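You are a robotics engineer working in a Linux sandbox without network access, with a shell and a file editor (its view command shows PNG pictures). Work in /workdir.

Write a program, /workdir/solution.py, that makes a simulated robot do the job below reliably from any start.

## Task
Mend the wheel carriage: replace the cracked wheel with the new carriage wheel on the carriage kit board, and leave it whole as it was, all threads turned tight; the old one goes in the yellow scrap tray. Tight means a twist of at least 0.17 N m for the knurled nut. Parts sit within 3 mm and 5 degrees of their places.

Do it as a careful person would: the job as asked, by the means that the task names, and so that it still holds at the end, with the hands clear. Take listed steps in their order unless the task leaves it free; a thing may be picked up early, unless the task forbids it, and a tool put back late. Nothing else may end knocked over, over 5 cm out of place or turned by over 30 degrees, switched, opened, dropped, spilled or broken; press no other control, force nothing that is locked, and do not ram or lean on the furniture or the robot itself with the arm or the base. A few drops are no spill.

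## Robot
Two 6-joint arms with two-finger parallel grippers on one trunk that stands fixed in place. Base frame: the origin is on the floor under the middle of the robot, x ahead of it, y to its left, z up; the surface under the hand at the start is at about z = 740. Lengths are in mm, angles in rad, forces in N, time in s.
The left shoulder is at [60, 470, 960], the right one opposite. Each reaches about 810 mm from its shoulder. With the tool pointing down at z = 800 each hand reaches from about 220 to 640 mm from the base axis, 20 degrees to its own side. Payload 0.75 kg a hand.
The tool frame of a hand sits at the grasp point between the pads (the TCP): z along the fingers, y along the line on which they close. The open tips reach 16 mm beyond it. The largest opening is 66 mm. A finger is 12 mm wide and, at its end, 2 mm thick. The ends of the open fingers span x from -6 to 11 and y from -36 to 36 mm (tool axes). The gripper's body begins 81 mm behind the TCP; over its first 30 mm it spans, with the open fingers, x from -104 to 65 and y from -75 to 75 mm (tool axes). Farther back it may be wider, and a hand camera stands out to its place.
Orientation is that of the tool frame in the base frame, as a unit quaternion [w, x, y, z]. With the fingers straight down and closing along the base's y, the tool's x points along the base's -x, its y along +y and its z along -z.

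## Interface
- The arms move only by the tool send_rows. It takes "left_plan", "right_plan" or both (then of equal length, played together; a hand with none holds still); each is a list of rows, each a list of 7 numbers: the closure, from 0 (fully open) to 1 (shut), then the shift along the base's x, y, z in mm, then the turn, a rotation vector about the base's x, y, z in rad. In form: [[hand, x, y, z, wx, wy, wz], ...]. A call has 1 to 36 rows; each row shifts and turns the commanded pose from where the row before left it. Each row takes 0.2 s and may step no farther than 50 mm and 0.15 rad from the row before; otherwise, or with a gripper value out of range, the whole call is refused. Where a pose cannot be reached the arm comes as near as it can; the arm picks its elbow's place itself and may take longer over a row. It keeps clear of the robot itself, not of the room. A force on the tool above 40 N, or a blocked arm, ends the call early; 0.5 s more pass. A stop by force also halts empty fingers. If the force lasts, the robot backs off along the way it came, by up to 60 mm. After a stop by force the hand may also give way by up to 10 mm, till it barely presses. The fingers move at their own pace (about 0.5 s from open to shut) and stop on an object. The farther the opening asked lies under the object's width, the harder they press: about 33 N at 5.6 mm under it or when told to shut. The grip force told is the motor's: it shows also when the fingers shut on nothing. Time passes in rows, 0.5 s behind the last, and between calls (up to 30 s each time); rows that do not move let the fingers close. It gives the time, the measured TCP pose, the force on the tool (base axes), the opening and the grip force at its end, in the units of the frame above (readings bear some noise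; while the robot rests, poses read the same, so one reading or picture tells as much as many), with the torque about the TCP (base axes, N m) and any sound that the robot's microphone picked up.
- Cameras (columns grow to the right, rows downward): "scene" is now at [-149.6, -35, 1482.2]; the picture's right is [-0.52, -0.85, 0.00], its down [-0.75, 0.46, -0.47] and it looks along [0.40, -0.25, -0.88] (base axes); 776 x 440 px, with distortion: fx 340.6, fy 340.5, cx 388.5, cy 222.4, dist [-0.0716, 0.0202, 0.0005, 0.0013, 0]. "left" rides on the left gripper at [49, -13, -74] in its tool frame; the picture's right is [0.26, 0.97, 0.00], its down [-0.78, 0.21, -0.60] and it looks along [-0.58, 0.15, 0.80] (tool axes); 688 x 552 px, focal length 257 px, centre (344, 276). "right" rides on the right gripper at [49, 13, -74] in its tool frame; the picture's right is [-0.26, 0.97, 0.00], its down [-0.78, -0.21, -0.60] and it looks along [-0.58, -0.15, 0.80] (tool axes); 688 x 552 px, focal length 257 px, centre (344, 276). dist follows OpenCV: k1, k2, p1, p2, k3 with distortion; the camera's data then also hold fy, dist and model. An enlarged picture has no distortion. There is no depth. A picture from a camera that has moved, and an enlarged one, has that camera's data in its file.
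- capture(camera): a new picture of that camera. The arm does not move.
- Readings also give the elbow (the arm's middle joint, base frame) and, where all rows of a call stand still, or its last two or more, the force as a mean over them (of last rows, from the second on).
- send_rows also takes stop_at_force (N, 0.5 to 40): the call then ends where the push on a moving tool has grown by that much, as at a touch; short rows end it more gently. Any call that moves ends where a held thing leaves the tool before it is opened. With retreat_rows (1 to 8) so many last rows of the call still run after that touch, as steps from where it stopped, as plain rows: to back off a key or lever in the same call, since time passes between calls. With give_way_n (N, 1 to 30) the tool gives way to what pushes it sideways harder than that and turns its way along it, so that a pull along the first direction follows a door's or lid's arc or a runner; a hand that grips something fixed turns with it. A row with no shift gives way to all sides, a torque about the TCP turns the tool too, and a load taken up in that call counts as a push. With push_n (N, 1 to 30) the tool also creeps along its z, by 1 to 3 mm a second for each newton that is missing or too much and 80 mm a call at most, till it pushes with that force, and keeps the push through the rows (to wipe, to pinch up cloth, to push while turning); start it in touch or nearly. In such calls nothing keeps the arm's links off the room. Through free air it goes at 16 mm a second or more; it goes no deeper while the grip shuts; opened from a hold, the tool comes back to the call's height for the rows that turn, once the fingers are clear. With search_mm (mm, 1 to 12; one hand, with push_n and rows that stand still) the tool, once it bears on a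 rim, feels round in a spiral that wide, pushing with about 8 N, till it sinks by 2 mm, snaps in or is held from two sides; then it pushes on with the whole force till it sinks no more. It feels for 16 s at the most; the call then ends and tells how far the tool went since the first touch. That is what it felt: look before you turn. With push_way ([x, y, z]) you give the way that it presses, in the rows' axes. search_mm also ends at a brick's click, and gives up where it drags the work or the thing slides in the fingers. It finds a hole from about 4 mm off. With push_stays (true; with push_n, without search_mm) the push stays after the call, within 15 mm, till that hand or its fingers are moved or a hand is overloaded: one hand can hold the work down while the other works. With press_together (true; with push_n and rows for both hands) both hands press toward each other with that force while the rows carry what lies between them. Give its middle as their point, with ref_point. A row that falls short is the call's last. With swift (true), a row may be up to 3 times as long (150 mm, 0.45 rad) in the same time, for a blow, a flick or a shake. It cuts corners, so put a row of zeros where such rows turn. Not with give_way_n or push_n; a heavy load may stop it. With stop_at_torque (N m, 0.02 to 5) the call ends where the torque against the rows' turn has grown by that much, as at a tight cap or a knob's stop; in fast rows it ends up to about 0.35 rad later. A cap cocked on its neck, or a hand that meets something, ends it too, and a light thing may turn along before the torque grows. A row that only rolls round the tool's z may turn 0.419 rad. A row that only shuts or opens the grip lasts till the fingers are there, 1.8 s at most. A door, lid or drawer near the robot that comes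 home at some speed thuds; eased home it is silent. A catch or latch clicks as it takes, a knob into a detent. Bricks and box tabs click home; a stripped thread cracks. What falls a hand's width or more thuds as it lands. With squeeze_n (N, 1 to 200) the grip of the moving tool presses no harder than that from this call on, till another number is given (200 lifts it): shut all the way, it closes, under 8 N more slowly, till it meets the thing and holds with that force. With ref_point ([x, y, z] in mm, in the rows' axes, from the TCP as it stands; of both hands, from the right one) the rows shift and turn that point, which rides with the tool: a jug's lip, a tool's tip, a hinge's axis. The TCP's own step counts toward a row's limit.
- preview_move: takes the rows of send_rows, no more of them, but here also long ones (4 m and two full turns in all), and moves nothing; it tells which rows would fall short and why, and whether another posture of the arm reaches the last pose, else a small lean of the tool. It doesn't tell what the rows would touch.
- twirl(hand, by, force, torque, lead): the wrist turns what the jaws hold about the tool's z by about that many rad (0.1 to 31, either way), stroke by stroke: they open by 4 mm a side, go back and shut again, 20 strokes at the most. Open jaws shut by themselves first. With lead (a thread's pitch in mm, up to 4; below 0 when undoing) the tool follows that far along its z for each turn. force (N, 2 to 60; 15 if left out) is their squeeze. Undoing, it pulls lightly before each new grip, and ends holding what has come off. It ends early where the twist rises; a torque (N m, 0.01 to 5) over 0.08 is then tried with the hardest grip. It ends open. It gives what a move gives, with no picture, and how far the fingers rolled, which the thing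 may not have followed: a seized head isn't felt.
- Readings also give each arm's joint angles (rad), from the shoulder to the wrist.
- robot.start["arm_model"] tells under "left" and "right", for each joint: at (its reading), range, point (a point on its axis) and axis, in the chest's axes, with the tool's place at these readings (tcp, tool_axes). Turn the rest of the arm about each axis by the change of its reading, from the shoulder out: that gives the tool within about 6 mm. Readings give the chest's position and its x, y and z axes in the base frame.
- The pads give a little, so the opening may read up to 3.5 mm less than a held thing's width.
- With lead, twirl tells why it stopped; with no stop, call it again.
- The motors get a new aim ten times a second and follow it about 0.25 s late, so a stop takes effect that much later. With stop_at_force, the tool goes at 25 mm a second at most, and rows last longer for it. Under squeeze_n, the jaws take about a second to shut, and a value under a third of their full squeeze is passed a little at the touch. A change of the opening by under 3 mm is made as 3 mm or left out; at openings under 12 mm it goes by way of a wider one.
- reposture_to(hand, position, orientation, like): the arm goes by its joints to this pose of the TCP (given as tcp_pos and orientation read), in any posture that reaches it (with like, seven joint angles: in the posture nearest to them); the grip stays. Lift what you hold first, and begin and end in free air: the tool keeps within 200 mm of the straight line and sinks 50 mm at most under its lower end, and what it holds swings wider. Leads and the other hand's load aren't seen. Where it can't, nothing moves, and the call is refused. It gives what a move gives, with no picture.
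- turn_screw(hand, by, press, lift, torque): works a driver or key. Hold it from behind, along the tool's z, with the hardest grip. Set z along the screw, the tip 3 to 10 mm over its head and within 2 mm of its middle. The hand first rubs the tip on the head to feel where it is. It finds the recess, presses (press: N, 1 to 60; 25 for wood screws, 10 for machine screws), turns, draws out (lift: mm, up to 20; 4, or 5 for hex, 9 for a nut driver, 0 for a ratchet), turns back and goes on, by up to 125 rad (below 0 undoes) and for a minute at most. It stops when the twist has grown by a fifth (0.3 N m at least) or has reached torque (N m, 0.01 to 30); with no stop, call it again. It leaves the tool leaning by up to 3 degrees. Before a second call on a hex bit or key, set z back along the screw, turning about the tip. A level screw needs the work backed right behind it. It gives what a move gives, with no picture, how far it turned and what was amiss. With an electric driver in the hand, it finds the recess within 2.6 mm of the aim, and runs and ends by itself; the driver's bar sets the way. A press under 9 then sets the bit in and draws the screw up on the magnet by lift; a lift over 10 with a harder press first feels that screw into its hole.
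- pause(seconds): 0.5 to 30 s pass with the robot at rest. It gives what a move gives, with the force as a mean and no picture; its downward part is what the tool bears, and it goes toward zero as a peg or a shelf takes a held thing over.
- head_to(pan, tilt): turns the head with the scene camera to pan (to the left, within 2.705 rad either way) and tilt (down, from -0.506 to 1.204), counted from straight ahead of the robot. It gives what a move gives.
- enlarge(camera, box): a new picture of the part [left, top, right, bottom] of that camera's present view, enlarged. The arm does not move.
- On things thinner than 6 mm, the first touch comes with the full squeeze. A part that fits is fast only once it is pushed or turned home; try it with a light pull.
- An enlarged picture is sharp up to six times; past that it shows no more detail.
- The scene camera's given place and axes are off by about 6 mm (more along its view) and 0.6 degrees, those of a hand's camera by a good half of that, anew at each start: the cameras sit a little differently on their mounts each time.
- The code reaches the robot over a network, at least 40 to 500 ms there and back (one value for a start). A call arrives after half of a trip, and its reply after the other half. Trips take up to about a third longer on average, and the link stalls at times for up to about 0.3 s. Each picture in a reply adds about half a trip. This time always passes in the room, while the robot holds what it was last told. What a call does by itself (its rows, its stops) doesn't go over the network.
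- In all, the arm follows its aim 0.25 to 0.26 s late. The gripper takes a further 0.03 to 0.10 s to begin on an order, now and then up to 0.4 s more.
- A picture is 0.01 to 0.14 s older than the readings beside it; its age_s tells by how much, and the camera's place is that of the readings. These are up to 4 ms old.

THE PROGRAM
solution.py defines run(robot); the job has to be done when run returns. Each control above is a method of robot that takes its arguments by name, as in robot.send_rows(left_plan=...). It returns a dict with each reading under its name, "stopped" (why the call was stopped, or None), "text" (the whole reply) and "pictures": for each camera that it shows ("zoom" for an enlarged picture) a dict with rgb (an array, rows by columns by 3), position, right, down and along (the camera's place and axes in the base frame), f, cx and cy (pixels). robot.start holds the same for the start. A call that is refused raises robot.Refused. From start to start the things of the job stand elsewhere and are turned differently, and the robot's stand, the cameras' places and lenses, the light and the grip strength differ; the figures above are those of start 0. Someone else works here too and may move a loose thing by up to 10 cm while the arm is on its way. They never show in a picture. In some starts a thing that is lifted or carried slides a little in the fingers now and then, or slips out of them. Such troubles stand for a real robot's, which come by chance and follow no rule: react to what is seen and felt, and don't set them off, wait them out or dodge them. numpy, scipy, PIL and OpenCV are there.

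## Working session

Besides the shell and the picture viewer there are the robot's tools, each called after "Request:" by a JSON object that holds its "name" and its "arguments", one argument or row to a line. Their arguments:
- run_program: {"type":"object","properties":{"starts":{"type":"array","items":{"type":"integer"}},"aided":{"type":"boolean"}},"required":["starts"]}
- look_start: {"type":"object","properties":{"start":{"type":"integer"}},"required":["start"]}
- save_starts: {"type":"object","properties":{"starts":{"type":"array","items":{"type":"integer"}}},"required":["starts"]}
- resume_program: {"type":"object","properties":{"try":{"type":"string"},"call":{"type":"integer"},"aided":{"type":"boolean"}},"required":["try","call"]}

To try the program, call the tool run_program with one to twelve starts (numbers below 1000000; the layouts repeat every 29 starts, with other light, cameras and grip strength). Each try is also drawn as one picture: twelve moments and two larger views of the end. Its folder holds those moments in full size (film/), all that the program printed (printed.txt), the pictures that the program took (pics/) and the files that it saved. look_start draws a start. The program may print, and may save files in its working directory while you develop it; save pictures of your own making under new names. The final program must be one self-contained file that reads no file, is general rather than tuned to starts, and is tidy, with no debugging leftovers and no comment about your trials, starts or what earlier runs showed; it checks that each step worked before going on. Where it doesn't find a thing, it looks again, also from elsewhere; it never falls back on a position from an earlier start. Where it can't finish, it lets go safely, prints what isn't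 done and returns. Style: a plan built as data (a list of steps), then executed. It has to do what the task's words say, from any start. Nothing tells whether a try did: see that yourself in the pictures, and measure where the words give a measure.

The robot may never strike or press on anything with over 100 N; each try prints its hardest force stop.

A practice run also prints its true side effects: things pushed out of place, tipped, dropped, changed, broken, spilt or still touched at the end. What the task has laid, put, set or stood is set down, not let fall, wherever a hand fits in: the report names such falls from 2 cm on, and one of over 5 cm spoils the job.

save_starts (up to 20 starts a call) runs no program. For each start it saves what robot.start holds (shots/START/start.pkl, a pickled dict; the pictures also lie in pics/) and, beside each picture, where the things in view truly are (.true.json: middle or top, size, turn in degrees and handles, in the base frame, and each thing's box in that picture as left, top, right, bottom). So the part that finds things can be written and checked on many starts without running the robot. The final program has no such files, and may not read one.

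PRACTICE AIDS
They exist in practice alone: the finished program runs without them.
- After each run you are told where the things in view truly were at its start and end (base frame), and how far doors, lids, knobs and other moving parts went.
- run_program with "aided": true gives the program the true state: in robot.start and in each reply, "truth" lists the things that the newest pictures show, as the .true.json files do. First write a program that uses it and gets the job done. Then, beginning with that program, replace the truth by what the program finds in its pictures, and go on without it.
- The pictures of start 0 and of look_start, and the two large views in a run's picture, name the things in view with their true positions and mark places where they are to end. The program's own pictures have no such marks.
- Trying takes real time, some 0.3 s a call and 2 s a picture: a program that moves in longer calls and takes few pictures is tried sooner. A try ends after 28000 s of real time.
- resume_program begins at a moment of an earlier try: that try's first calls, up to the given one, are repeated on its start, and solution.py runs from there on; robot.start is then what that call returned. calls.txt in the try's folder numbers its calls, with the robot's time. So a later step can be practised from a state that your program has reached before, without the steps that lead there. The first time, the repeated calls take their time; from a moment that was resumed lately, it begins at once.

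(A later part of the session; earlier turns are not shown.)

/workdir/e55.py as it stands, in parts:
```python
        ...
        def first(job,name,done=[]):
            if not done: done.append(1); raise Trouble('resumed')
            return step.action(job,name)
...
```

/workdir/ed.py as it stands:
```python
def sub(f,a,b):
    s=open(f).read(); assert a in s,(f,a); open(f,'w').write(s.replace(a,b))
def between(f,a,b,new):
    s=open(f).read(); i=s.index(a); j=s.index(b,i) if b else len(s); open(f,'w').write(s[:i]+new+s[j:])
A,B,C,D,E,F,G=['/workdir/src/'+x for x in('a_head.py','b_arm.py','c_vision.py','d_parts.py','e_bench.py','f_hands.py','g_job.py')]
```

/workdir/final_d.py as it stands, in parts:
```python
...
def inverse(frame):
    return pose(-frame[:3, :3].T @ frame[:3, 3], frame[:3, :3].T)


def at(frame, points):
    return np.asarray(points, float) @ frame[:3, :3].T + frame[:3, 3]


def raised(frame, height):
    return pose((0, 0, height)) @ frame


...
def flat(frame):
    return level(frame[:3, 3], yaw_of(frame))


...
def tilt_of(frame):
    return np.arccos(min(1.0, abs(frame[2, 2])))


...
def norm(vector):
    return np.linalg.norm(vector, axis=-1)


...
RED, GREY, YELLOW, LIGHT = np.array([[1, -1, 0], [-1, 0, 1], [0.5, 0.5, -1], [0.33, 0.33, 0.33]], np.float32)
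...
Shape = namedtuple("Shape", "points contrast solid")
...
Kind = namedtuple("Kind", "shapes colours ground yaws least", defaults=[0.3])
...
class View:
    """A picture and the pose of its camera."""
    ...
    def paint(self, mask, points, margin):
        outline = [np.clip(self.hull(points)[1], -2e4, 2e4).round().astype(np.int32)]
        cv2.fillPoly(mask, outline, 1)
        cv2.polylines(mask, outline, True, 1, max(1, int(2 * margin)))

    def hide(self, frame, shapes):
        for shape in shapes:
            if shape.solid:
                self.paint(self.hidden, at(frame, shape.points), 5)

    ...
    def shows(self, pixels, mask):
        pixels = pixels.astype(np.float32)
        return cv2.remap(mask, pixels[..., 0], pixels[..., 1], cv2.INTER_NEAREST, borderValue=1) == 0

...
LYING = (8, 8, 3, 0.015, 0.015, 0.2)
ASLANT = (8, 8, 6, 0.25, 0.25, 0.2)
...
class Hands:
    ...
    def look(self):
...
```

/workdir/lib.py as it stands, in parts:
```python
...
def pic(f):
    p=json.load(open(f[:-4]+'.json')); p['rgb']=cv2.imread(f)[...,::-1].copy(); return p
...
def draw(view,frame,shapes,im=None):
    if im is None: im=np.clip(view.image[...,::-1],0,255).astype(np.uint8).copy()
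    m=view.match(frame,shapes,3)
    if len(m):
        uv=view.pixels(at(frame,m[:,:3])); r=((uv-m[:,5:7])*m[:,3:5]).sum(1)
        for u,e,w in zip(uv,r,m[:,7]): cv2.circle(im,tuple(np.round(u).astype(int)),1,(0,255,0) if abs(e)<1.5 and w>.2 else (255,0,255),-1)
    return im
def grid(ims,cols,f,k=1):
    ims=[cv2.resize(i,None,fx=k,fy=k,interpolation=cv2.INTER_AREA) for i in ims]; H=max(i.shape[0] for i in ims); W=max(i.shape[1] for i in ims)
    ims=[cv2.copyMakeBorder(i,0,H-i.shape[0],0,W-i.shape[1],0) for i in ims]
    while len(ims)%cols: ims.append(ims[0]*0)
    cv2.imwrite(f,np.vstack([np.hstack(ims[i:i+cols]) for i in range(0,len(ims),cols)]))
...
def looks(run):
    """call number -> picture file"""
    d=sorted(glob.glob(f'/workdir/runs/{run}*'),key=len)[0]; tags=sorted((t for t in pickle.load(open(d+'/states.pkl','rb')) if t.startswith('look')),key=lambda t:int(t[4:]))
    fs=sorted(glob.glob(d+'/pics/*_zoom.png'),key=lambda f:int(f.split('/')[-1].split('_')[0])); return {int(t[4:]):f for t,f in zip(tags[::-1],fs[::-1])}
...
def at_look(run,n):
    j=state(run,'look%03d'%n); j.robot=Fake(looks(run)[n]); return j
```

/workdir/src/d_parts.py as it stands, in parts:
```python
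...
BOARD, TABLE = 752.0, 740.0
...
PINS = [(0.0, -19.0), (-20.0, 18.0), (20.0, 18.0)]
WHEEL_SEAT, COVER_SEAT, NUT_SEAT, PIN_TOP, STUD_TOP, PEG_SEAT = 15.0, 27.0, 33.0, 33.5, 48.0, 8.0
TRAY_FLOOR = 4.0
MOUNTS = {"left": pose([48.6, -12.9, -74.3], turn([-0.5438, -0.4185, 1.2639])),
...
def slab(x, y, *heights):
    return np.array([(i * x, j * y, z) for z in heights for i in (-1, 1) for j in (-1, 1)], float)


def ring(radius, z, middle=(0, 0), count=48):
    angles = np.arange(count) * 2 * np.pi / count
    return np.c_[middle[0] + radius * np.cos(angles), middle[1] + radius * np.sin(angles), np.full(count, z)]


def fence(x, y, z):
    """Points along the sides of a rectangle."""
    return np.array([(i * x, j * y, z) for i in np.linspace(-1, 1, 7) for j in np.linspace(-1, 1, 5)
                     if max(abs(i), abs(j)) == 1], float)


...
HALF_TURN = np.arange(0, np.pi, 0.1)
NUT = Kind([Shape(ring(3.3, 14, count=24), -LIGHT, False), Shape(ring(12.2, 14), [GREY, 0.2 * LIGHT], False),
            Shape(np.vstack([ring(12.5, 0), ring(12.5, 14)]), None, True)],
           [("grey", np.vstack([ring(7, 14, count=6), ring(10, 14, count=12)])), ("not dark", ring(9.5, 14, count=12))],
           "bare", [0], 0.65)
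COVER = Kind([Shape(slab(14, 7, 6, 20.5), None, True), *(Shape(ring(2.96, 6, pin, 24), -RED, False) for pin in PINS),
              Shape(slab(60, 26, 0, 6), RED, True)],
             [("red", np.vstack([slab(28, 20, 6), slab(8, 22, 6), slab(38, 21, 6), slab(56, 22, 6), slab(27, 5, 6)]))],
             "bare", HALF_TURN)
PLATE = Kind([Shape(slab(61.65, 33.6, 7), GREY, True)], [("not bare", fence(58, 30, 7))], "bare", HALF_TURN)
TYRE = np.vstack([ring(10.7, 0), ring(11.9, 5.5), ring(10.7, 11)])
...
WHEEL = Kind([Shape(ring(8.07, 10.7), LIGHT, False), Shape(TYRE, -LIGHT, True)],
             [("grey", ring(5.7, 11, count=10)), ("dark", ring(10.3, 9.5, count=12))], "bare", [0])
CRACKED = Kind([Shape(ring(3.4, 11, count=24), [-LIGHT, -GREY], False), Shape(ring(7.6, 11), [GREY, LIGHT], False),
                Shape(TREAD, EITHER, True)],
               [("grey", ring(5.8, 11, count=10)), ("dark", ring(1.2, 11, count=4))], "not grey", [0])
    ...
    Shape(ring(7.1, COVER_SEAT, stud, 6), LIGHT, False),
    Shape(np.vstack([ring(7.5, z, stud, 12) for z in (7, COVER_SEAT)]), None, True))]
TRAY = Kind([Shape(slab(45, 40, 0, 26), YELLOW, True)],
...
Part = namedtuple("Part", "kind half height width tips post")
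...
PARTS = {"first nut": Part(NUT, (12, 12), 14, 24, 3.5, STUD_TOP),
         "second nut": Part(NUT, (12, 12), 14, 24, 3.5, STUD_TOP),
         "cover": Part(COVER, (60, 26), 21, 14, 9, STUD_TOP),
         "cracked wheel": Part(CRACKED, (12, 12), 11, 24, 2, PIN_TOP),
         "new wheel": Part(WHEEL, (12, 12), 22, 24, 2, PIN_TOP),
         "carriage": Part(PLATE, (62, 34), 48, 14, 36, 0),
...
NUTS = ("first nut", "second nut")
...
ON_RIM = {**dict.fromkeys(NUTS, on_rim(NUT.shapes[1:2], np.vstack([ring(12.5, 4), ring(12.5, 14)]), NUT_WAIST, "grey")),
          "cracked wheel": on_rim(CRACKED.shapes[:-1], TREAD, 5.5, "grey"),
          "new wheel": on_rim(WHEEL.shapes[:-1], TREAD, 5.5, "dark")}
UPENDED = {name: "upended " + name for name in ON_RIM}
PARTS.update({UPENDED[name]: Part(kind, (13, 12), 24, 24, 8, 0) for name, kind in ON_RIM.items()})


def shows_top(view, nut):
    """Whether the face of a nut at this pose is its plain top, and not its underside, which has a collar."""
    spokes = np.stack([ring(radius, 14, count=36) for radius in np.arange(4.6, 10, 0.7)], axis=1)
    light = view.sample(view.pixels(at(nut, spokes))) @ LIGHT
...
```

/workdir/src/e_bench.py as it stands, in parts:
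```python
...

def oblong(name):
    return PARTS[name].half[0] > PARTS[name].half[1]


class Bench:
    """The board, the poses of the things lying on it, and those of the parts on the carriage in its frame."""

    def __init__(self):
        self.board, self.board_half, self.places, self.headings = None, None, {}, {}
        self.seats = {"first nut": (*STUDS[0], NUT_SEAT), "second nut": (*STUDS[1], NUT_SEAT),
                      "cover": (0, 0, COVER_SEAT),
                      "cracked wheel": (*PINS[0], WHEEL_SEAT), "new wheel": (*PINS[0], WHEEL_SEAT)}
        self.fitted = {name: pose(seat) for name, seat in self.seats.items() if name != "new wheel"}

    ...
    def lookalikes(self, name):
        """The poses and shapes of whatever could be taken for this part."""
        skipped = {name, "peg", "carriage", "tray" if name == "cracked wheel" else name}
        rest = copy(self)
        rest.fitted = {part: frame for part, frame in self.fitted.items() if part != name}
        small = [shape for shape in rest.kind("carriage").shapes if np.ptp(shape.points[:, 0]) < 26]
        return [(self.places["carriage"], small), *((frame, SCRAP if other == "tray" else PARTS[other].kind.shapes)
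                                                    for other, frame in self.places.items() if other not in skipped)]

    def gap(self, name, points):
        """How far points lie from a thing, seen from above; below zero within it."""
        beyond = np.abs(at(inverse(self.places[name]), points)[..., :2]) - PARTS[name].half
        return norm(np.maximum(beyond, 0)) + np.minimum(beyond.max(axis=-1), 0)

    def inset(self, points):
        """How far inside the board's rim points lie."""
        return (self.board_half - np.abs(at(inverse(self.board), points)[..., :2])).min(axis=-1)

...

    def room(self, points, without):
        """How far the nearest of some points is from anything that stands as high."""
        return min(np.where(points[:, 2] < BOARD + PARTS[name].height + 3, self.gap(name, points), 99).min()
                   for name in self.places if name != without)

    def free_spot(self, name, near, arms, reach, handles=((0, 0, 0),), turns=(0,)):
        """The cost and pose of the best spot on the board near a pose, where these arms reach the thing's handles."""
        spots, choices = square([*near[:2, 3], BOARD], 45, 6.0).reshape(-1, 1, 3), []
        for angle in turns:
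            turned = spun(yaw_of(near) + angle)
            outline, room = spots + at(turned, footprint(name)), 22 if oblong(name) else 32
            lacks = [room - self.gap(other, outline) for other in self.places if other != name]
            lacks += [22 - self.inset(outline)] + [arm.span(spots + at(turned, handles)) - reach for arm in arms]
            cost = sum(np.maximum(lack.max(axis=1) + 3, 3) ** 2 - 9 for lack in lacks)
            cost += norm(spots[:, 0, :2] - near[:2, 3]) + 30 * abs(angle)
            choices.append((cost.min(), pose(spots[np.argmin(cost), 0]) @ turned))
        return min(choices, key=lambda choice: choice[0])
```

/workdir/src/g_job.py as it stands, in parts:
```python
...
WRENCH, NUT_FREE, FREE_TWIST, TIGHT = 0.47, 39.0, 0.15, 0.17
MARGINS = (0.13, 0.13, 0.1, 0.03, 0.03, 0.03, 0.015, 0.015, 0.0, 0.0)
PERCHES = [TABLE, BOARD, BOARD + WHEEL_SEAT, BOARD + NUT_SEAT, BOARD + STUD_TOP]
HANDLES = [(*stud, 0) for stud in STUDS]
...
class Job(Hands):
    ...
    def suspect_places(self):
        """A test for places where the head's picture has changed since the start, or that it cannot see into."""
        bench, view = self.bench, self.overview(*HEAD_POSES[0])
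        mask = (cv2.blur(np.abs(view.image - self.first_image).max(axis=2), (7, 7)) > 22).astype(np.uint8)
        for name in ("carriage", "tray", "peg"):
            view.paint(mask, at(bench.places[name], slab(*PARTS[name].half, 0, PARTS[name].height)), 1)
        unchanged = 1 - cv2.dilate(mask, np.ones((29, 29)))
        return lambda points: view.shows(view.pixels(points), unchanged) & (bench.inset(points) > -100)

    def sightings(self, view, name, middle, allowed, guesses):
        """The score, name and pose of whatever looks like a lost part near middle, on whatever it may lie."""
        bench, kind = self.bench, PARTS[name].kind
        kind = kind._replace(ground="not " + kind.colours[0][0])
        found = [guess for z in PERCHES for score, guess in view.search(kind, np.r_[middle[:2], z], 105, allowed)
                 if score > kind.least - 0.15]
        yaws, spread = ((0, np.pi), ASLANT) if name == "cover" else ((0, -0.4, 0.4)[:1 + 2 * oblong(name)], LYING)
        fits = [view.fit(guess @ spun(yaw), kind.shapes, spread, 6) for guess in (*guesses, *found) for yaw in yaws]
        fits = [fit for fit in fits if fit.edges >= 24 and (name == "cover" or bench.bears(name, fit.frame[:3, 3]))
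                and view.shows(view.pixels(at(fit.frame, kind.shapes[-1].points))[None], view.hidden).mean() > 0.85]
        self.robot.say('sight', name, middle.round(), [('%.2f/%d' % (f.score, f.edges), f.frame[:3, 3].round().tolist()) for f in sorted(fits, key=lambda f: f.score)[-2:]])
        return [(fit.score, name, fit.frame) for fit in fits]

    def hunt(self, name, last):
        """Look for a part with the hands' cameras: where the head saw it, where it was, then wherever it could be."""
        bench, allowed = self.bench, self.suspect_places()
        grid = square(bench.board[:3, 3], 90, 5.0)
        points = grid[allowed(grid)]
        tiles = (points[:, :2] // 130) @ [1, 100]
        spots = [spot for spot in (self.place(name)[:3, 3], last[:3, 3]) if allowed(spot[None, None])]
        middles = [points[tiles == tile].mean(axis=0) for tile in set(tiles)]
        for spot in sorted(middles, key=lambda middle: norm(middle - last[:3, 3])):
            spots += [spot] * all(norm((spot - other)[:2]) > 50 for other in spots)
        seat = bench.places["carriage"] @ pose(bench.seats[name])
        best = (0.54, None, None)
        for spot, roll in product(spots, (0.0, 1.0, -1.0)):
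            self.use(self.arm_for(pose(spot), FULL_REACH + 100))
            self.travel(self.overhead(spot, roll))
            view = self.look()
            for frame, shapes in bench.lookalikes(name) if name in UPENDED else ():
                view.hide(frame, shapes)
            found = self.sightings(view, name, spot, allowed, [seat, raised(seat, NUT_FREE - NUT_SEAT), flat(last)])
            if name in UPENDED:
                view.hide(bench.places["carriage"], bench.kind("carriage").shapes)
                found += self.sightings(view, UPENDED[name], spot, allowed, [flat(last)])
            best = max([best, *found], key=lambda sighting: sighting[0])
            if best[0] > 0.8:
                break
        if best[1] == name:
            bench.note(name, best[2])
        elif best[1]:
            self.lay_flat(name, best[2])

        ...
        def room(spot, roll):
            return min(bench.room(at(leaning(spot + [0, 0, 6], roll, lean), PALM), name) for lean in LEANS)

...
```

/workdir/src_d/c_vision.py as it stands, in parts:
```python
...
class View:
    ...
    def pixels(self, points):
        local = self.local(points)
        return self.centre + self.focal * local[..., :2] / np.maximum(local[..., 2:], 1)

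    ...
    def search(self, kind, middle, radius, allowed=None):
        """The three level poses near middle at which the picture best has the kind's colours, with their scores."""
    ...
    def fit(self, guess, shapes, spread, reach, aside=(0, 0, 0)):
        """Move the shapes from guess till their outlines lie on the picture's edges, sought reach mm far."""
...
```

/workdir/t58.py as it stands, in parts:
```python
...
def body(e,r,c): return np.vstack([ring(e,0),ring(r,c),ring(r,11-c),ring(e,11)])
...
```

```bash
cd /workdir && cat src/c_vision.py; cat > t64.py <<'E'
from lib import *
ims=[]
for n in (255,261,263,265,267,361):
    j=at_look('058_start151',n); v=j.look()
    out=[]
    for z in (752,759,763,767):
        kind=CRACKED
        sc,g=v.search(kind,np.r_[405,72,z],40,lambda s:np.ones(s.shape[:-1],bool))[0]
        f=v.fit(g,kind.shapes,LYING,6); f2=v.fit(f.frame,kind.shapes,ASLANT,6)
        out.append('%d: %.2f %.2f/%d %s | %.2f t%.0f'%(z,sc,f.score,f.edges,f.frame[:3,3].round(),f2.score,np.degrees(tilt_of(f2.frame))))
        if z==759: im=draw(v,f.frame,kind.shapes); u=v.pixels(f.frame[:3,3]).astype(int); ims.append(im[max(0,u[1]-70):u[1]+70,max(0,u[0]-70):u[0]+70])
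    print(n,*out,sep='\n   ')
grid(ims,6,'v/a.png',1.7)
E
python3 t64.py
```

```text
# ---------------------------------------------------------------- seeing

WOOD = np.array([200.0, 170.0, 120.0], np.float32)
RED, GREY, YELLOW, LIGHT = np.array([[1, -1, 0], [-1, 0, 1], [0.5, 0.5, -1], [0.33, 0.33, 0.33]], np.float32)
EITHER = [LIGHT, -LIGHT]

Shape = namedtuple("Shape", "points contrast solid")
Shape.__doc__ = """The corners of a convex outline, the colour that it has more of than its ground, and whether it is
a body, which hides others, or else a face, with its corners running anticlockwise."""
Kind = namedtuple("Kind", "shapes colours ground yaws least", defaults=[0.3])
Kind.__doc__ = """How a thing looks: its shapes, the colours at points on it, the colour round it, the turns to try,
and the least score with which its colours show."""
Sighting = namedtuple("Sighting", "frame score edges")


def ramp(value, zero, one):
    return np.clip((value - zero) / (one - zero), 0, 1)


def square(middle, cells, cell):
    steps = np.arange(-cells, cells + 1) * cell
    return np.stack(np.meshgrid(steps, steps, [0], indexing="ij"), -1)[:, :, 0] + middle


def colour_classes(image):
    """How well each pixel of a picture balanced on the board's wood fits each colour, from 0 to 1."""
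    r, g, b = np.moveaxis(image / WOOD + 0.02, -1, 0)
    red = ramp((r - g) / (r + g), 0.07, 0.17)
    yellow = ramp((g - b) / (g + b), 0.14, 0.3) * (1 - red)
    dark = ramp(r + g, 0.85, 0.6) * (1 - red) * (1 - yellow)
    cool = ramp((r - b) / (r + b), -0.04, -0.11)
    table = cool * (1 - dark) * ramp((0.59 * r + 0.35 * b) / g, 0.94, 0.91)
    wood = 1 - np.max([red, yellow, dark, cool], axis=0)
    classes = {"red": red, "yellow": yellow, "dark": dark, "grey": cool - table, "wood": wood, "bare": wood + table}
    return {**classes, **{"not " + name: 1 - value for name, value in classes.items()}}


class View:
    """A picture and the pose of its camera."""

    def __init__(self, picture, frame):
        rgb = cv2.GaussianBlur(np.asarray(picture["rgb"], np.float32)[..., :3], (0, 0), 0.8)
        r, g, b = np.moveaxis(rgb[::4, ::4], -1, 0)
        woody = (r > 90) & (g < 1.02 * r) & (g > 0.7 * r) & (b < 0.9 * g) & (b > 0.5 * g)
        self.image = rgb * WOOD / (np.median(rgb[::4, ::4][woody], axis=0) if woody.mean() > 0.02 else WOOD)
        self.focal, self.centre = picture["f"], np.array([picture["cx"], picture["cy"]]) - 0.5
        self.frame = frame
        self.hidden = np.zeros(rgb.shape[:2], np.uint8)

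    def local(self, points):
        return at(inverse(self.frame), points)

    def pixels(self, points):
        local = self.local(points)
        return self.centre + self.focal * local[..., :2] / np.maximum(local[..., 2:], 1)

    def scale(self, point):
        """Pixels per mm at a point."""
        return self.focal / max(self.local(point)[2], 20)

    def faces(self, corners):
        """Whether a face is turned well toward the camera."""
        normal, sight = np.cross(*(corners[1:3] - corners[0])), self.frame[:3, 3] - corners.mean(axis=0)
        return normal @ sight > 0.2 * norm(normal) * norm(sight)

    def hull(self, points):
        pixels = self.pixels(points)
        order = cv2.convexHull(pixels.astype(np.float32), returnPoints=False)[:, 0]
        return order, pixels[order]

    def paint(self, mask, points, margin):
        outline = [np.clip(self.hull(points)[1], -2e4, 2e4).round().astype(np.int32)]
        cv2.fillPoly(mask, outline, 1)
        cv2.polylines(mask, outline, True, 1, max(1, int(2 * margin)))

    def hide(self, frame, shapes):
        for shape in shapes:
            if shape.solid:
                self.paint(self.hidden, at(frame, shape.points), 5)

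    def sample(self, pixels):
        pixels = pixels.astype(np.float32)
        return cv2.remap(self.image, pixels[..., 0], pixels[..., 1], cv2.INTER_LINEAR, borderMode=cv2.BORDER_REPLICATE)

    def shows(self, pixels, mask):
        pixels = pixels.astype(np.float32)
        return cv2.remap(mask, pixels[..., 0], pixels[..., 1], cv2.INTER_NEAREST, borderValue=1) == 0

    def plan(self, middle, cells, cell):
        """Colour classes on a level square round middle, indexed [x, y], and where they are in sight."""
        pixels = self.pixels(square(middle, cells, cell))
        return colour_classes(self.sample(pixels)), self.shows(pixels, self.hidden)

    def wooden_rectangle(self, middle):
        """The pose and half sizes of the largest stretch of wood at the level of middle."""
        classes, shown = self.plan(middle, 150, 3.0)
        wood = cv2.morphologyEx(((classes["wood"] > 0.5) & shown).astype(np.uint8), cv2.MORPH_OPEN, np.ones((5, 5)))
        count, labels, sizes, _ = cv2.connectedComponentsWithStats(wood, connectivity=4)
        if count < 2:
            raise Trouble("the board is not in sight")
        points = square(middle, 150, 3.0)[labels == 1 + np.argmax(sizes[1:, cv2.CC_STAT_AREA])]
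        centre, size, angle = cv2.minAreaRect(points[:, :2].astype(np.float32))
        return level([*centre, middle[2]], np.radians(angle)), np.array(size) / 2

    def halo(self, frame, points, margin):
        """Points in the plane of a convex body's foot that are seen just outside it, in its own frame."""
        local, eye = np.array(points), at(inverse(frame), self.frame[:3, 3])
        shadow = eye[:2] + (local[:, :2] - eye[:2]) * eye[2] / (eye[2] - local[:, 2:])
        corners = cv2.convexHull((shadow[:, None] + ring(margin, 0, count=8)[:, :2]).reshape(-1, 2).astype(np.float32))
        corners = np.vstack([corners[:, 0], corners[0]])
        run = np.r_[0, np.cumsum(norm(np.diff(corners, axis=0)))]
        marks = np.linspace(0, run[-1], 24, endpoint=False)
        return np.c_[np.interp(marks, run, corners[:, 0]), np.interp(marks, run, corners[:, 1]), 0 * marks]

    def search(self, kind, middle, radius, allowed=None):
        """The three level poses near middle at which the picture best has the kind's colours, with their scores."""
        body = np.vstack([shape.points for shape in kind.shapes])
        cell = 1.5 if len(kind.yaws) == 1 else 3.0
        stencils = [[*kind.colours, (kind.ground, self.halo(level(middle, yaw), body, 2.5 * cell))]
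                    for yaw in kind.yaws]
        cells = int(radius / cell)
        border = int(max(norm(stencil[-1][1]).max() for stencil in stencils) / cell) + 2
        layers, size = {}, 2 * cells + 1
        for colour, points in stencils[0]:
            for z in set(points[:, 2]):
                classes, shown = self.plan(middle + np.array([0, 0, z]), cells + border, cell)
                layers[colour, z] = cv2.blur(np.where(shown, classes[colour], np.float32(0.4)), (2, 2))

        def share(colour, points, yaw):
            offsets = (at(spun(yaw), points)[:, :2] / cell + 0.5).round().astype(int) + border
            total = sum(layers[colour, z][i:i + size, j:j + size] for (i, j), z in zip(offsets, points[:, 2]))
            return total / len(points)

        shares = [[share(*marks, yaw) for marks in stencil] for stencil, yaw in zip(stencils, kind.yaws)]
        scores = np.array([np.prod(body, axis=0) * ramp(ground, 0.35, 0.9) for *body, ground in shares])
        places = square(middle, cells, cell)
        best = scores.max(axis=0) * (allowed(places) if allowed else 1)
        found = []
        for _ in range(3):
            i, j = np.unravel_index(np.argmax(cv2.blur(best, (3, 3)) + best), best.shape)
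            found.append((float(best[i, j]), level(places[i, j], kind.yaws[np.argmax(scores[:, i, j])])))
            best[norm(places - places[i, j]) < 0.5 * border * cell] = 0
        return found

    def outline(self, frame, points):
        """Evenly spaced points of a convex body's outline, and their outward normals in the picture."""
        order, corners = self.hull(at(frame, points))
        sides = np.roll(corners, -1, axis=0) - corners
        lengths = norm(sides) + 1e-9
        ends = np.cumsum(lengths)
        marks = np.arange(2, ends[-1], max(4, ends[-1] / 400))
        side = np.searchsorted(ends, marks)
        part = 1 - (ends[side] - marks) / lengths[side]
        spots = points[order][side] + part[:, None] * (points[np.roll(order, -1)] - points[order])[side]
        normals = (sides[:, ::-1] * [1, -1] / lengths[:, None])[side]
        return spots, normals * np.sign(((corners[side] - corners.mean(axis=0)) * normals).sum(axis=1))[:, None]

    def edges(self, pixels, normals, contrast, reach):
        """Offsets along the normals to the nearest clear edge, and its strength."""
        steps = np.arange(-reach - 2, reach + 2.01, 0.5)
        lines = pixels[:, None] + steps[:, None] * normals[:, None]
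        across = (normals[:, ::-1] * [-1, 1])[:, None]
        profile = sum(self.sample(lines + k * across) for k in (-1.5, 0, 1.5)) / 3
        slope = (profile[:, :-6] - profile[:, 6:]) @ np.atleast_2d(contrast).T
        slope, steps = slope.max(axis=-1), steps[3:-3]
        peak = np.argmax((slope * np.exp(-0.5 * (steps / reach) ** 2))[:, 1:-1], axis=1) + 1
        before, top, after = (slope[np.arange(len(peak)), peak + k] for k in (-1, 0, 1))
        between = np.clip(0.5 * (before - after) / np.minimum(before - 2 * top + after, -1e-6), -1, 1)
        return steps[peak] + 0.5 * between, top

    def match(self, frame, shapes, reach):
        """Rows of: outline point, normal, pixel of the edge found there, weight."""
        mask, rows = self.hidden.copy(), [np.zeros((0, 8))]
        for shape in shapes:
            if shape.contrast is not None and (shape.solid or self.faces(at(frame, shape.points))):
                spots, normals = self.outline(frame, shape.points)
                pixels = self.pixels(at(frame, spots))
                shown = self.shows(pixels[None], mask)[0] if len(pixels) else []
                if np.any(shown):
                    offsets, strength = self.edges(pixels[shown], normals[shown], shape.contrast, reach)
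                    weight = ramp(strength, 0, max(0.6 * np.percentile(strength, 70), 14)) ** 2 * (strength > 6)
                    rows.append(np.c_[spots[shown], normals[shown],
                                      pixels[shown] + offsets[:, None] * normals[shown], weight])
            if shape.solid:
                self.paint(mask, at(frame, shape.points), 3 + reach / 3)
        return np.vstack(rows)

    def fit(self, guess, shapes, spread, reach, aside=(0, 0, 0)):
        """Move the shapes from guess till their outlines lie on the picture's edges, sought reach mm far."""
        frame, prior, scale = guess @ pose(aside), np.diag(1 / np.square(spread)), self.scale(guess[:3, 3])
        for span in np.geomspace(max(reach * scale, 3.5), 3, 5):
            rows = self.match(frame, shapes, span)
            if len(rows) < 12:
                return Sighting(guess, 0.0, 0)
            spots, normals, targets, weight = rows[:, :3], rows[:, 3:5], rows[:, 5:7], rows[:, 7]
            for narrowing in np.linspace(1.2, 0.5, 5):
                local = self.local(at(frame, spots))
                miss = ((self.pixels(at(frame, spots)) - targets) * normals).sum(axis=1)
                trust = weight * ramp((miss / max(1.8, span * narrowing)) ** 2, 1, 0) ** 2 / (4 + span ** 2 / 2)
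                pull = np.c_[normals, -(normals * local[:, :2]).sum(axis=1) / local[:, 2]] * self.focal / local[:, 2:]
                pull = pull @ self.frame[:3, :3].T @ frame[:3, :3]
                jacobian, moved = np.c_[pull, np.cross(spots, pull)], inverse(guess) @ frame
                information = jacobian.T * trust @ jacobian + prior
                step = np.linalg.solve(information, -jacobian.T * trust @ miss
                                       - prior @ np.r_[moved[:3, 3], turn_of(moved[:3, :3])])
                frame = frame @ pose(step[:3], turn(step[3:]))
        miss = ((self.pixels(at(frame, spots)) - targets) * normals).sum(axis=1)
        good = (np.abs(miss) < max(1.5, 0.35 * scale)) & (weight > 0.2)
        return Sighting(frame, good.mean(), good.sum())

255
   752: 0.32 0.35/34 [407.  74. 752.] | 0.39 t17
   759: 0.34 0.39/39 [403.  67. 759.] | 0.38 t3
   763: 0.31 0.39/40 [402.  66. 762.] | 0.37 t7
   767: 0.32 0.36/38 [401.  66. 767.] | 0.37 t4
261
   752: 0.46 0.41/31 [406.  68. 752.] | 0.36 t11
   759: 0.45 0.35/28 [404.  70. 759.] | 0.37 t10
   763: 0.44 0.37/30 [402.  71. 763.] | 0.37 t9
   767: 0.44 0.41/34 [401.  72. 767.] | 0.40 t9
263
   752: 0.42 0.33/28 [405.  70. 752.] | 0.36 t13
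   759: 0.38 0.38/33 [405.  72. 759.] | 0.34 t13
   763: 0.37 0.38/34 [405.  74. 763.] | 0.44 t7
   767: 0.34 0.41/38 [404.  75. 767.] | 0.27 t15
265
   752: 0.28 0.38/28 [407.  75. 752.] | 0.38 t3
   759: 0.33 0.34/26 [405.  74. 759.] | 0.36 t2
   763: 0.37 0.41/32 [404.  74. 763.] | 0.47 t4
   767: 0.32 0.42/34 [402.  74. 767.] | 0.47 t6
267
   752: 0.36 0.35/35 [405.  69. 752.] | 0.36 t6
   759: 0.39 0.39/40 [404.  68. 759.] | 0.41 t10
   763: 0.39 0.43/45 [403.  68. 763.] | 0.42 t7
   767: 0.39 0.41/44 [403.  67. 767.] | 0.39 t9
361
   752: 0.26 0.27/28 [406.  69. 752.] | 0.30 t8
   759: 0.26 0.33/36 [408.  70. 759.] | 0.26 t11
   763: 0.26 0.38/42 [407.  71. 762.] | 0.30 t17
   767: 0.25 0.39/44 [406.  73. 767.] | 0.28 t16
```

View /workdir/v/a.png

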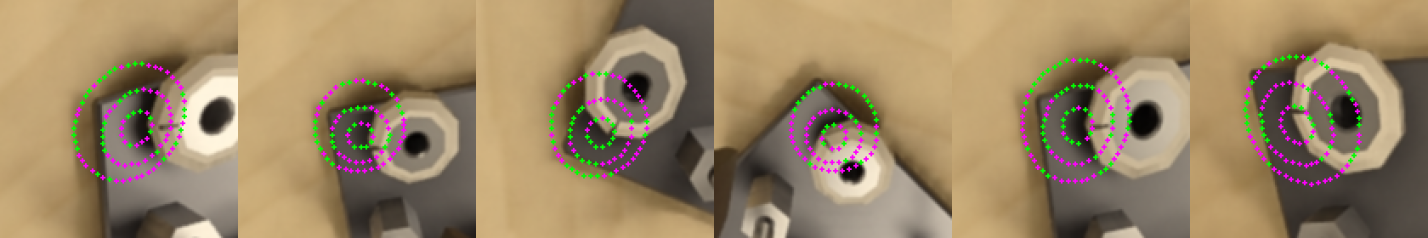

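```bash
cd /workdir && cat dev.py | head -90; ls runs/058_start151/pics | sort -n | head -5; grep -n "head_to" runs/058_start151/calls.txt | head -20; grep -n "head_to" runs/058_start147/calls.txt | head
```

```text
import pickle, time, base64, traceback
np.set_printoptions(precision=2,suppress=True,linewidth=220)
class Spy:
    def __init__(s,robot,n=0):
        s._r=robot; s.start=robot.start; s.Refused=robot.Refused; s.log=[]; s.n=n; s.last=robot.start; s.things=[]; s.f=open('dev.txt','w'); s.note(robot.start); s.job=None
    def note(s,r):
        if 'truth' in r: s.things=r['truth']
    def tr(s,*names): return ' '.join('%s%s y%s t%s'%(t['name'][-9:],[int(x) for x in t['centre']],t.get('yaw'),t.get('tilt')) for t in s.things if 'centre' in t and any(n in t['name'] for n in names))
    def say(s,*a):
        print(s.n,'t%.0f'%s.last['time_s'],*a,file=s.f,flush=True)
        if isinstance(a[0],str) and a[0]=='TROUBLE':
            s.keep('trouble%d'%s.n)
            if not isinstance(a[1],(Trouble,s.Refused)): s.say('EXC',traceback.format_exc()[-600:])
    def __getattr__(s,name):
        def call(**k):
            if name=='enlarge' and s.job: s.keep('look%03d'%(s.n+1))
            r=getattr(s._r,name)(**k); s.n+=1; s.note(r)
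            if 'left_tcp_pos' in r: s.last=r
            e={a:b for a,b in r.items() if a!='pictures'}; e.update(call=name,n=s.n,args=k); s.log.append(e)
            keys=('time_s','left_','right_','left joints','right joints','chest','head')
            x=' | '.join(l for l in r['text'].split('\n') if l.strip() and not l.startswith(keys))
            if x and name not in('enlarge','capture'): s.say('   TXT',name,x[:400])
            return r
        return call
    def keep(s,tag):
        j=s.job; idx=lambda v:('ARM',j.arms.index(v)) if isinstance(v,Arm) else v
        st={'n':s.n,'job':{k:idx(v) for k,v in vars(j).items() if k not in('robot','arms','bench','first_image')},'bench':vars(j.bench),'arms':[{k:v for k,v in vars(a).items() if k!='robot'} for a in j.arms]}
        s.__dict__.setdefault('states',{})[tag]=pickle.dumps(st)
    def save(s): pickle.dump(s.log,open('log.pkl','wb')); pickle.dump(s.__dict__.get('states',{}),open('states.pkl','wb'))
def revive(blob,robot):
    st=pickle.loads(blob); j=object.__new__(Job); j.robot=robot; j.bench=Bench(); vars(j.bench).update(st['bench']); j.arms=[]
    for d in st['arms']:
        a=object.__new__(Arm); vars(a).update(d); a.robot=robot; j.arms.append(a)
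    for k,v in st['job'].items(): setattr(j,k,j.arms[v[1]] if isinstance(v,tuple) and v[:1]==('ARM',) else v)
    for a in j.arms: a.__dict__.setdefault('calibrated',a.mount is not None); a.__dict__.setdefault('adrift',False); a.__dict__.setdefault('held_gap',None)
    j.__dict__.setdefault('askew',False); j.__dict__.setdefault('viewing_roll',0.0)
    return j,st['n']
STATE=None; FIRST=0; LAST=99; RECOVER=False
def extra(job): pass
def before(job,i): pass
def run(robot):
    robot=Spy(robot)
    if STATE: job,robot.n=revive(base64.b64decode(STATE),robot)
    else: job=Job(robot)
    robot.job=job
    if STATE: job.first_image=View(dict(rgb=cv2.imdecode(np.frombuffer(base64.b64decode(IMAGE),np.uint8),1)[...,::-1],f=1,cx=0,cy=0),None).image
    try:
        for i,step in list(enumerate(PLAN))[FIRST:LAST]:
            robot.keep('step%d'%i); robot.say('=== step',i,step.title); before(job,i)
            if not carry_out(job,step):
                job.give_up(); robot.say('GAVE UP'); return
        robot.keep('end'); robot.say('=== end'); extra(job)
    except Exception: robot.say('EXC',traceback.format_exc()[-700:]); print('EXC',traceback.format_exc()[-200:])
    finally: robot.save()
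000_left.json
000_left.png
000_right.json
000_right.png
000_scene.json
3:3 5.4 s head_to
29:29 47.4 s head_to
215:215 389.9 s head_to
217:217 392.4 s head_to
250:250 449.4 s head_to
252:252 452.2 s head_to
366:366 739.4 s head_to
368:368 742.3 s head_to
459:459 971.1 s head_to
461:461 974.0 s head_to
488:488 1029.6 s head_to
490:490 1032.7 s head_to
526:526 1113.4 s head_to
528:528 1116.4 s head_to
3:3 5.8 s head_to
240:240 445.5 s head_to
242:242 448.6 s head_to
395:395 732.0 s head_to
397:397 734.4 s head_to
399:399 737.0 s head_to
551:551 1140.2 s head_to
553:553 1142.5 s head_to
571:571 1173.6 s head_to
573:573 1176.1 s head_to
```

```bash
cd /workdir && cat > t65.py <<'E'
from lib import *
ims=[]
for run,n in (('058_start151',253),('058_start147',400)):
    L=looks(run); ns=sorted(L); first=View(pic(L[ns[0]]),None).image
    now=View(pic(L[n]),None).image
    m1=cv2.blur(np.abs(now-first).max(axis=2),(7,7))>22
    k=np.ones((5,5))
    m2=cv2.blur(np.maximum(now-cv2.dilate(first,k),cv2.erode(first,k)-now).clip(0).max(axis=2),(7,7))>12
    for m in (m1,m2):
        im=np.clip(now[...,::-1],0,255).astype(np.uint8).copy(); im[m]=im[m]*0.4+np.array([153,0,153]); ims.append(im)
    print(ns[0],first.shape, cv2.phaseCorrelate(first[...,1],now[...,1]))
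grid(ims,2,'v/a.png',0.9)
E
python3 t65.py
```

```text
4 (443, 776, 3) ((0.24904149838675949, 0.19393581991417363), 0.5637570703294542)
4 (443, 776, 3) ((-0.4203993780020596, 1.4036587336611035), 0.5932857952541776)
```

View /workdir/v/a.png

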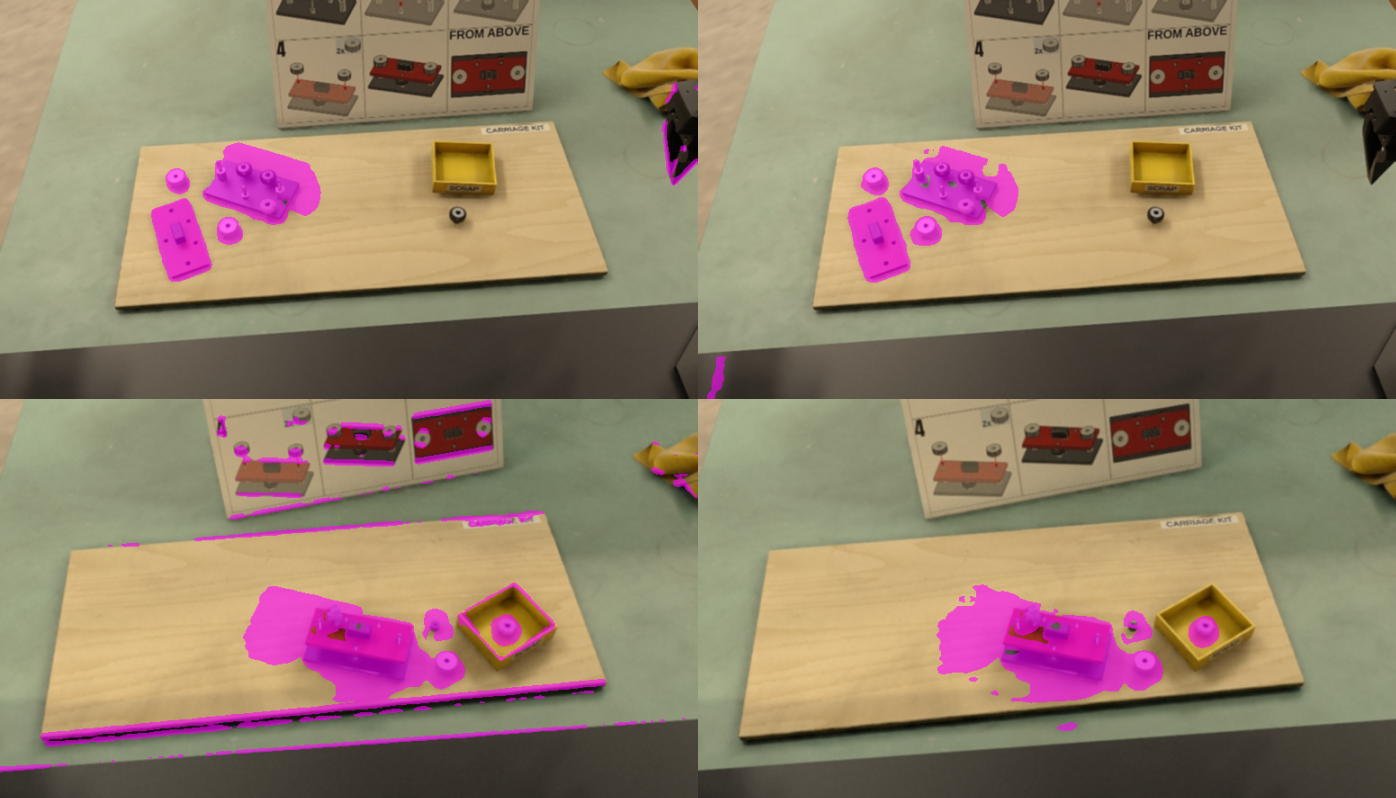

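```bash
cd /workdir && for d in runs/05[0-8]*; do [ -f $d/dev.txt ] && grep -E "pick upended|pinch upended" $d/dev.txt | sed "s|^|${d:5:12} |" | sed 's/moved.*//; s/  */ /g' | cut -c1-200; done | awk '{ if ($0 ~ /pick/) {match($0,/\[[^]]*\]/); s=substr($0,RSTART+1,RLENGTH-2); n=split(s,a," "); m=0; for(i=1;i<=n;i++) if(a[i]>m)m=a[i]; print substr($0,1,RSTART-1), m, substr($0,RSTART+RLENGTH)} else print "      ",$0 }' | cut -c1-120
```

```text
050_start18 350 t705 pick upended new wheel 0.68  0.76  31 [341.68 9.82 753.65] 
       050_start18 360 t722 pinch upended new wheel 22.6 [ 0.35 0. 22.96]
 0 051_start13 428 t883 pick upended new wheel 0.62 [0.5 0.33 0.5 0.33 0.16 0.17 0.16 0.17 0.17 0.16 0.17 0.16 0.14 0.16
051_start13 462 t962 pick upended new wheel 0.59  0.67  36 [346.17 -30.01 751.17] 
       051_start13 468 t972 pinch upended new wheel 22.9 [ 0.48 0. 23.43]
058_start147 536 t1115 pick upended first nut 0.99  0.8  35 [ 534.45 -311.21 751.56] 
       058_start147 546 t1132 pinch upended first nut 0.0 [ 0.28 0. 23.25]
058_start147 558 t1152 pick upended first nut 0.96  0.86  37 [ 535.75 -310.04 751.6 ] 
       058_start147 566 t1165 pinch upended first nut 0.0 [ 0.32 0. 22.98]
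058_start147 582 t1195 pick upended first nut 0.97  0.84  37 [ 534.92 -312.46 747.78] 
       058_start147 591 t1212 pinch upended first nut 0.0 [-1.68 0. 24.01]
058_start147 605 t1236 pick upended first nut 0.95  0.8  33 [ 533.28 -233.31 751.76] 
       058_start147 614 t1252 pinch upended first nut 0.0 [ 0.45 0. 23. ]
058_start148 434 t862 pick upended first nut 0.79  0.95  41 [308.06 214.32 750.18] 
       058_start148 440 t875 pinch upended first nut 23.0 [ 0.44 0. 22.73]
058_start151 452 t959 pick upended cracked wheel 0.94  0.74  29 [ 533.79 -271.47 753.16] 
058_start151 474 t1006 pick upended cracked wheel 0.92  0.75  33 [ 533.58 -300.55 752.88] 
       058_start151 483 t1022 pinch upended cracked wheel 0.0 [ 0.13 0. 22.69]
058_start151 515 t1094 pick upended cracked wheel 0.90  0.7  27 [ 534.52 -305.71 750.84] 
       058_start151 521 t1106 pinch upended cracked wheel 0.0 [-0.63 0. 23.73]
058_start151 553 t1182 pick upended cracked wheel 0.95  0.66  25 [ 536.19 -288.78 751.36] 
       058_start151 561 t1198 pinch upended cracked wheel 0.0 [-0.22 0. 23.05]
```

```bash
cd /workdir && cp -r src src_e0 && cat > p5.py <<'E'
from ed import *
# --- bench geometry
sub(E, '''def oblong(name):
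    return PARTS[name].half[0] > PARTS[name].half[1]
''', '''def oblong(name):
    return PARTS[name].half[0] > PARTS[name].half[1]


def block(name):
    return slab(*PARTS[name].half, 0, PARTS[name].height)


def outside(points, corners):
    """How far points lie from the box round some corners, seen from above; below zero within it."""
    beyond = np.maximum(corners.min(axis=0) - points, points - corners.max(axis=0))[..., :2]
    return norm(np.maximum(beyond, 0)) + np.minimum(beyond.max(axis=-1), 0)
''')
between(E, '    def gap(self', '    def inset', '''    def gap(self, name, points):
        return outside(at(inverse(self.places[name]), points), block(name))

''')
between(E, '    def room(self', '    def free_spot', '''    def room(self, points, without):
        """How far the nearest of some points is from anything that stands higher."""
        gaps = []
        for name in set(self.places) - {without}:
            local = at(inverse(self.places[name]), points)
            bodies = [shape.points for shape in self.kind(name).shapes] if name == "carriage" else [block(name)]
            gaps += [outside(local[local[:, 2] < body[:, 2].max()], body).min(initial=99) for body in bodies]
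        return min(gaps)

''')
sub(E, 'if np.ptp(shape.points[:, 0]) < 26]', 'if np.ptp(shape.points[:, 0]) < 30]')
# --- what is sought
sub(D, '''WHEEL_SEAT, COVER_SEAT, NUT_SEAT, PIN_TOP, STUD_TOP, PEG_SEAT = 15.0, 27.0, 33.0, 33.5, 48.0, 8.0
TRAY_FLOOR = 4.0''', '''PLATE_TOP, WHEEL_SEAT, COVER_SEAT, NUT_SEAT, PIN_TOP, STUD_TOP = 7.0, 15.0, 27.0, 33.0, 33.5, 48.0
PEG_SEAT, TRAY_FLOOR = 8.0, 4.0''')
sub(D, 'PLATE = Kind([Shape(slab(61.65, 33.6, 7), GREY, True)], [("not bare", fence(58, 30, 7))], "bare", HALF_TURN)',
       'PLATE = Kind([Shape(slab(61.65, 33.6, PLATE_TOP), GREY, True)],\n             [("not bare", fence(58, 30, PLATE_TOP))], "bare", HALF_TURN)')
sub(D, 'for z in (7, COVER_SEAT)]), None, True))]', 'for z in (PLATE_TOP, COVER_SEAT)]), None, True))]')
sub(D, '''PARTS.update({UPENDED[name]: Part(kind, (13, 12), 24, 24, 8, 0) for name, kind in ON_RIM.items()})
''', '''PARTS.update({UPENDED[name]: Part(kind, (13, 12), 24, 24, 8, 0) for name, kind in ON_RIM.items()})
ON_ANY_GROUND = {**dict.fromkeys(NUTS, NUT._replace(ground="not grey")),
                 "cover": COVER._replace(ground="not red"), "new wheel": WHEEL._replace(ground="not red"),
                 "cracked wheel": CRACKED._replace(colours=[*CRACKED.colours, ("not dark", ring(10, 10, count=12))],
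                                                   ground="not red")}
''')
sub(G, 'PERCHES = [TABLE, BOARD, BOARD + WHEEL_SEAT, BOARD + NUT_SEAT, BOARD + STUD_TOP]',
       'PERCHES = [TABLE, *(BOARD + z for z in (0, PLATE_TOP, WHEEL_SEAT, NUT_SEAT, STUD_TOP))]')
between(G, '        mask = (cv2.blur(np.abs', '        return lambda points: view.shows', '''        low, high = (widen(self.first_image, np.ones((5, 5))) for widen in (cv2.erode, cv2.dilate))
        change = cv2.blur(np.abs(view.image - np.clip(view.image, low, high)).max(axis=2), (7, 7))
        mask = cv2.dilate((change > 12).astype(np.uint8), np.ones((29, 29)))
        for name in ("carriage", "tray", "peg"):
            view.paint(mask, at(bench.places[name], block(name)), 3)
''')
sub(G, 'view.shows(view.pixels(points), unchanged)', 'view.shows(view.pixels(points), 1 - mask)')
sub(G, '''    def sightings(self, view, name, middle, allowed, guesses):
        """The score, name and pose of whatever looks like a lost part near middle, on whatever it may lie."""
        bench, kind = self.bench, PARTS[name].kind
        kind = kind._replace(ground="not " + kind.colours[0][0])
        found = [guess for z in PERCHES for score''', '''    def sightings(self, view, name, middle, allowed, guesses, heights):
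        """The score, name and pose of whatever looks like a lost part near middle, at any of these heights."""
        bench, kind = self.bench, ON_ANY_GROUND.get(name, PARTS[name].kind)
        found = [guess for z in heights for score''')
between(G, '            found = self.sightings(view, name, spot', '            best = max([best', '''            found = self.sightings(view, name, spot, allowed, guesses, PERCHES)
            if name in NUTS:
                found += self.sightings(view, UPENDED[name], spot, on_cover, [], [BOARD + NUT_SEAT])
            if name in UPENDED:
                view.hide(bench.places["carriage"], bench.kind("carriage").shapes)
                found += self.sightings(view, UPENDED[name], spot, allowed, [flat(last)], PERCHES)
''')
sub(G, '''        best = (0.54, None, None)
''', '''        guesses, best = [seat, raised(seat, NUT_FREE - NUT_SEAT), flat(last)], (0.54, None, None)
        on_cover = lambda points: bench.gap("carriage", points) < -6
''')
E
python3 p5.py && cat > t66.py <<'E'
from lib import *
import sys
def probe(run,name,ns):
    for n in ns:
        j=at_look(run,n); j.robot.say=lambda *a:None; b=j.bench
        view=j.look(); spot=b.places['carriage'][:3,3]*[1,1,0]+[0,0,BOARD]
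        for frame,shapes in b.lookalikes(name): view.hide(frame,shapes)
        anyw=lambda p:b.inset(p)>-100
        t=time.time()
        f=j.sightings(view,name,spot,anyw,[],PERCHES)
        if name in NUTS: f+=j.sightings(view,UPENDED[name],spot,lambda p:b.gap('carriage',p)<-6,[],[BOARD+NUT_SEAT])
        print(run,n,'%.1fs'%(time.time()-t),[('%.2f'%s,k[:7],fr[:3,3].round().tolist()) for s,k,fr in sorted(f,key=lambda x:-x[0])[:3]])
if __name__=='__main__':
    probe('058_start151','cracked wheel',range(255,279,2))
    probe('058_start147','first nut',range(402,430,2))
E
python3 t66.py
```

```text
058_start151 255 0.4s [('0.69', 'cracked', [412.0, 82.0, 760.0]), ('0.68', 'cracked', [410.0, 80.0, 766.0]), ('0.57', 'cracked', [414.0, 83.0, 753.0])]
058_start151 257 0.4s []
058_start151 259 0.3s [('0.51', 'cracked', [406.0, 72.0, 752.0]), ('0.44', 'cracked', [408.0, 68.0, 740.0]), ('0.38', 'cracked', [411.0, 78.0, 740.0])]
058_start151 261 0.4s [('0.93', 'cracked', [414.0, 81.0, 760.0]), ('0.90', 'cracked', [417.0, 80.0, 754.0]), ('0.82', 'cracked', [412.0, 82.0, 766.0])]
058_start151 263 0.4s [('0.93', 'cracked', [412.0, 83.0, 766.0]), ('0.90', 'cracked', [413.0, 82.0, 759.0]), ('0.89', 'cracked', [414.0, 81.0, 754.0])]
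058_start151 265 0.4s [('0.77', 'cracked', [413.0, 82.0, 759.0]), ('0.72', 'cracked', [410.0, 81.0, 766.0]), ('0.68', 'cracked', [401.0, 78.0, 784.0])]
058_start151 267 0.4s [('0.94', 'cracked', [412.0, 80.0, 759.0]), ('0.90', 'cracked', [410.0, 80.0, 766.0]), ('0.88', 'cracked', [413.0, 81.0, 754.0])]
058_start151 269 0.4s [('0.91', 'cracked', [412.0, 80.0, 758.0]), ('0.90', 'cracked', [412.0, 80.0, 766.0]), ('0.82', 'cracked', [412.0, 80.0, 754.0])]
058_start151 271 0.4s [('0.73', 'cracked', [412.0, 80.0, 760.0]), ('0.73', 'cracked', [410.0, 78.0, 766.0]), ('0.65', 'cracked', [413.0, 82.0, 754.0])]
058_start151 273 0.4s [('0.96', 'cracked', [411.0, 79.0, 759.0]), ('0.95', 'cracked', [411.0, 80.0, 766.0]), ('0.85', 'cracked', [411.0, 79.0, 754.0])]
058_start151 275 0.4s [('0.85', 'cracked', [409.0, 78.0, 754.0]), ('0.84', 'cracked', [411.0, 79.0, 759.0]), ('0.78', 'cracked', [412.0, 81.0, 766.0])]
058_start151 277 0.4s [('0.91', 'cracked', [411.0, 78.0, 767.0]), ('0.90', 'cracked', [411.0, 80.0, 759.0]), ('0.85', 'cracked', [411.0, 81.0, 754.0])]
058_start147 402 0.2s [('0.87', 'upended', [362.0, -22.0, 786.0]), ('0.87', 'upended', [362.0, -22.0, 786.0]), ('0.43', 'upended', [325.0, -3.0, 785.0])]
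058_start147 404 0.2s [('0.65', 'upended', [362.0, -22.0, 785.0]), ('0.64', 'upended', [362.0, -22.0, 785.0]), ('0.62', 'first n', [373.0, -27.0, 759.0])]
058_start147 406 0.2s [('0.57', 'upended', [363.0, -19.0, 786.0]), ('0.52', 'first n', [361.0, -15.0, 752.0]), ('0.51', 'upended', [368.0, -17.0, 785.0])]
058_start147 408 0.2s [('0.87', 'upended', [362.0, -22.0, 786.0]), ('0.87', 'upended', [362.0, -22.0, 786.0]), ('0.34', 'first n', [363.0, -24.0, 785.0])]
058_start147 410 0.2s [('0.71', 'upended', [361.0, -23.0, 785.0]), ('0.69', 'upended', [361.0, -23.0, 785.0]), ('0.62', 'first n', [373.0, -28.0, 759.0])]
058_start147 412 0.2s [('0.55', 'upended', [362.0, -19.0, 786.0]), ('0.52', 'upended', [367.0, -17.0, 785.0]), ('0.52', 'first n', [358.0, -13.0, 740.0])]
058_start147 414 0.2s [('0.83', 'upended', [362.0, -22.0, 785.0]), ('0.81', 'upended', [362.0, -23.0, 785.0]), ('0.38', 'first n', [365.0, -24.0, 785.0])]
058_start147 416 0.1s []
058_start147 418 0.2s [('0.74', 'upended', [362.0, -22.0, 785.0])]
058_start147 420 0.2s [('0.84', 'upended', [364.0, -22.0, 785.0]), ('0.45', 'upended', [299.0, -85.0, 785.0]), ('0.45', 'upended', [299.0, -85.0, 785.0])]
058_start147 422 0.1s []
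058_start147 424 0.1s [('0.36', 'upended', [369.0, -29.0, 785.0]), ('0.31', 'upended', [369.0, -29.0, 785.0])]
058_start147 426 0.2s [('0.93', 'upended', [363.0, -22.0, 786.0]), ('0.52', 'first n', [353.0, -2.0, 740.0]), ('0.34', 'upended', [362.0, -20.0, 785.0])]
058_start147 428 0.1s [('0.45', 'upended', [361.0, -84.0, 785.0])]
```

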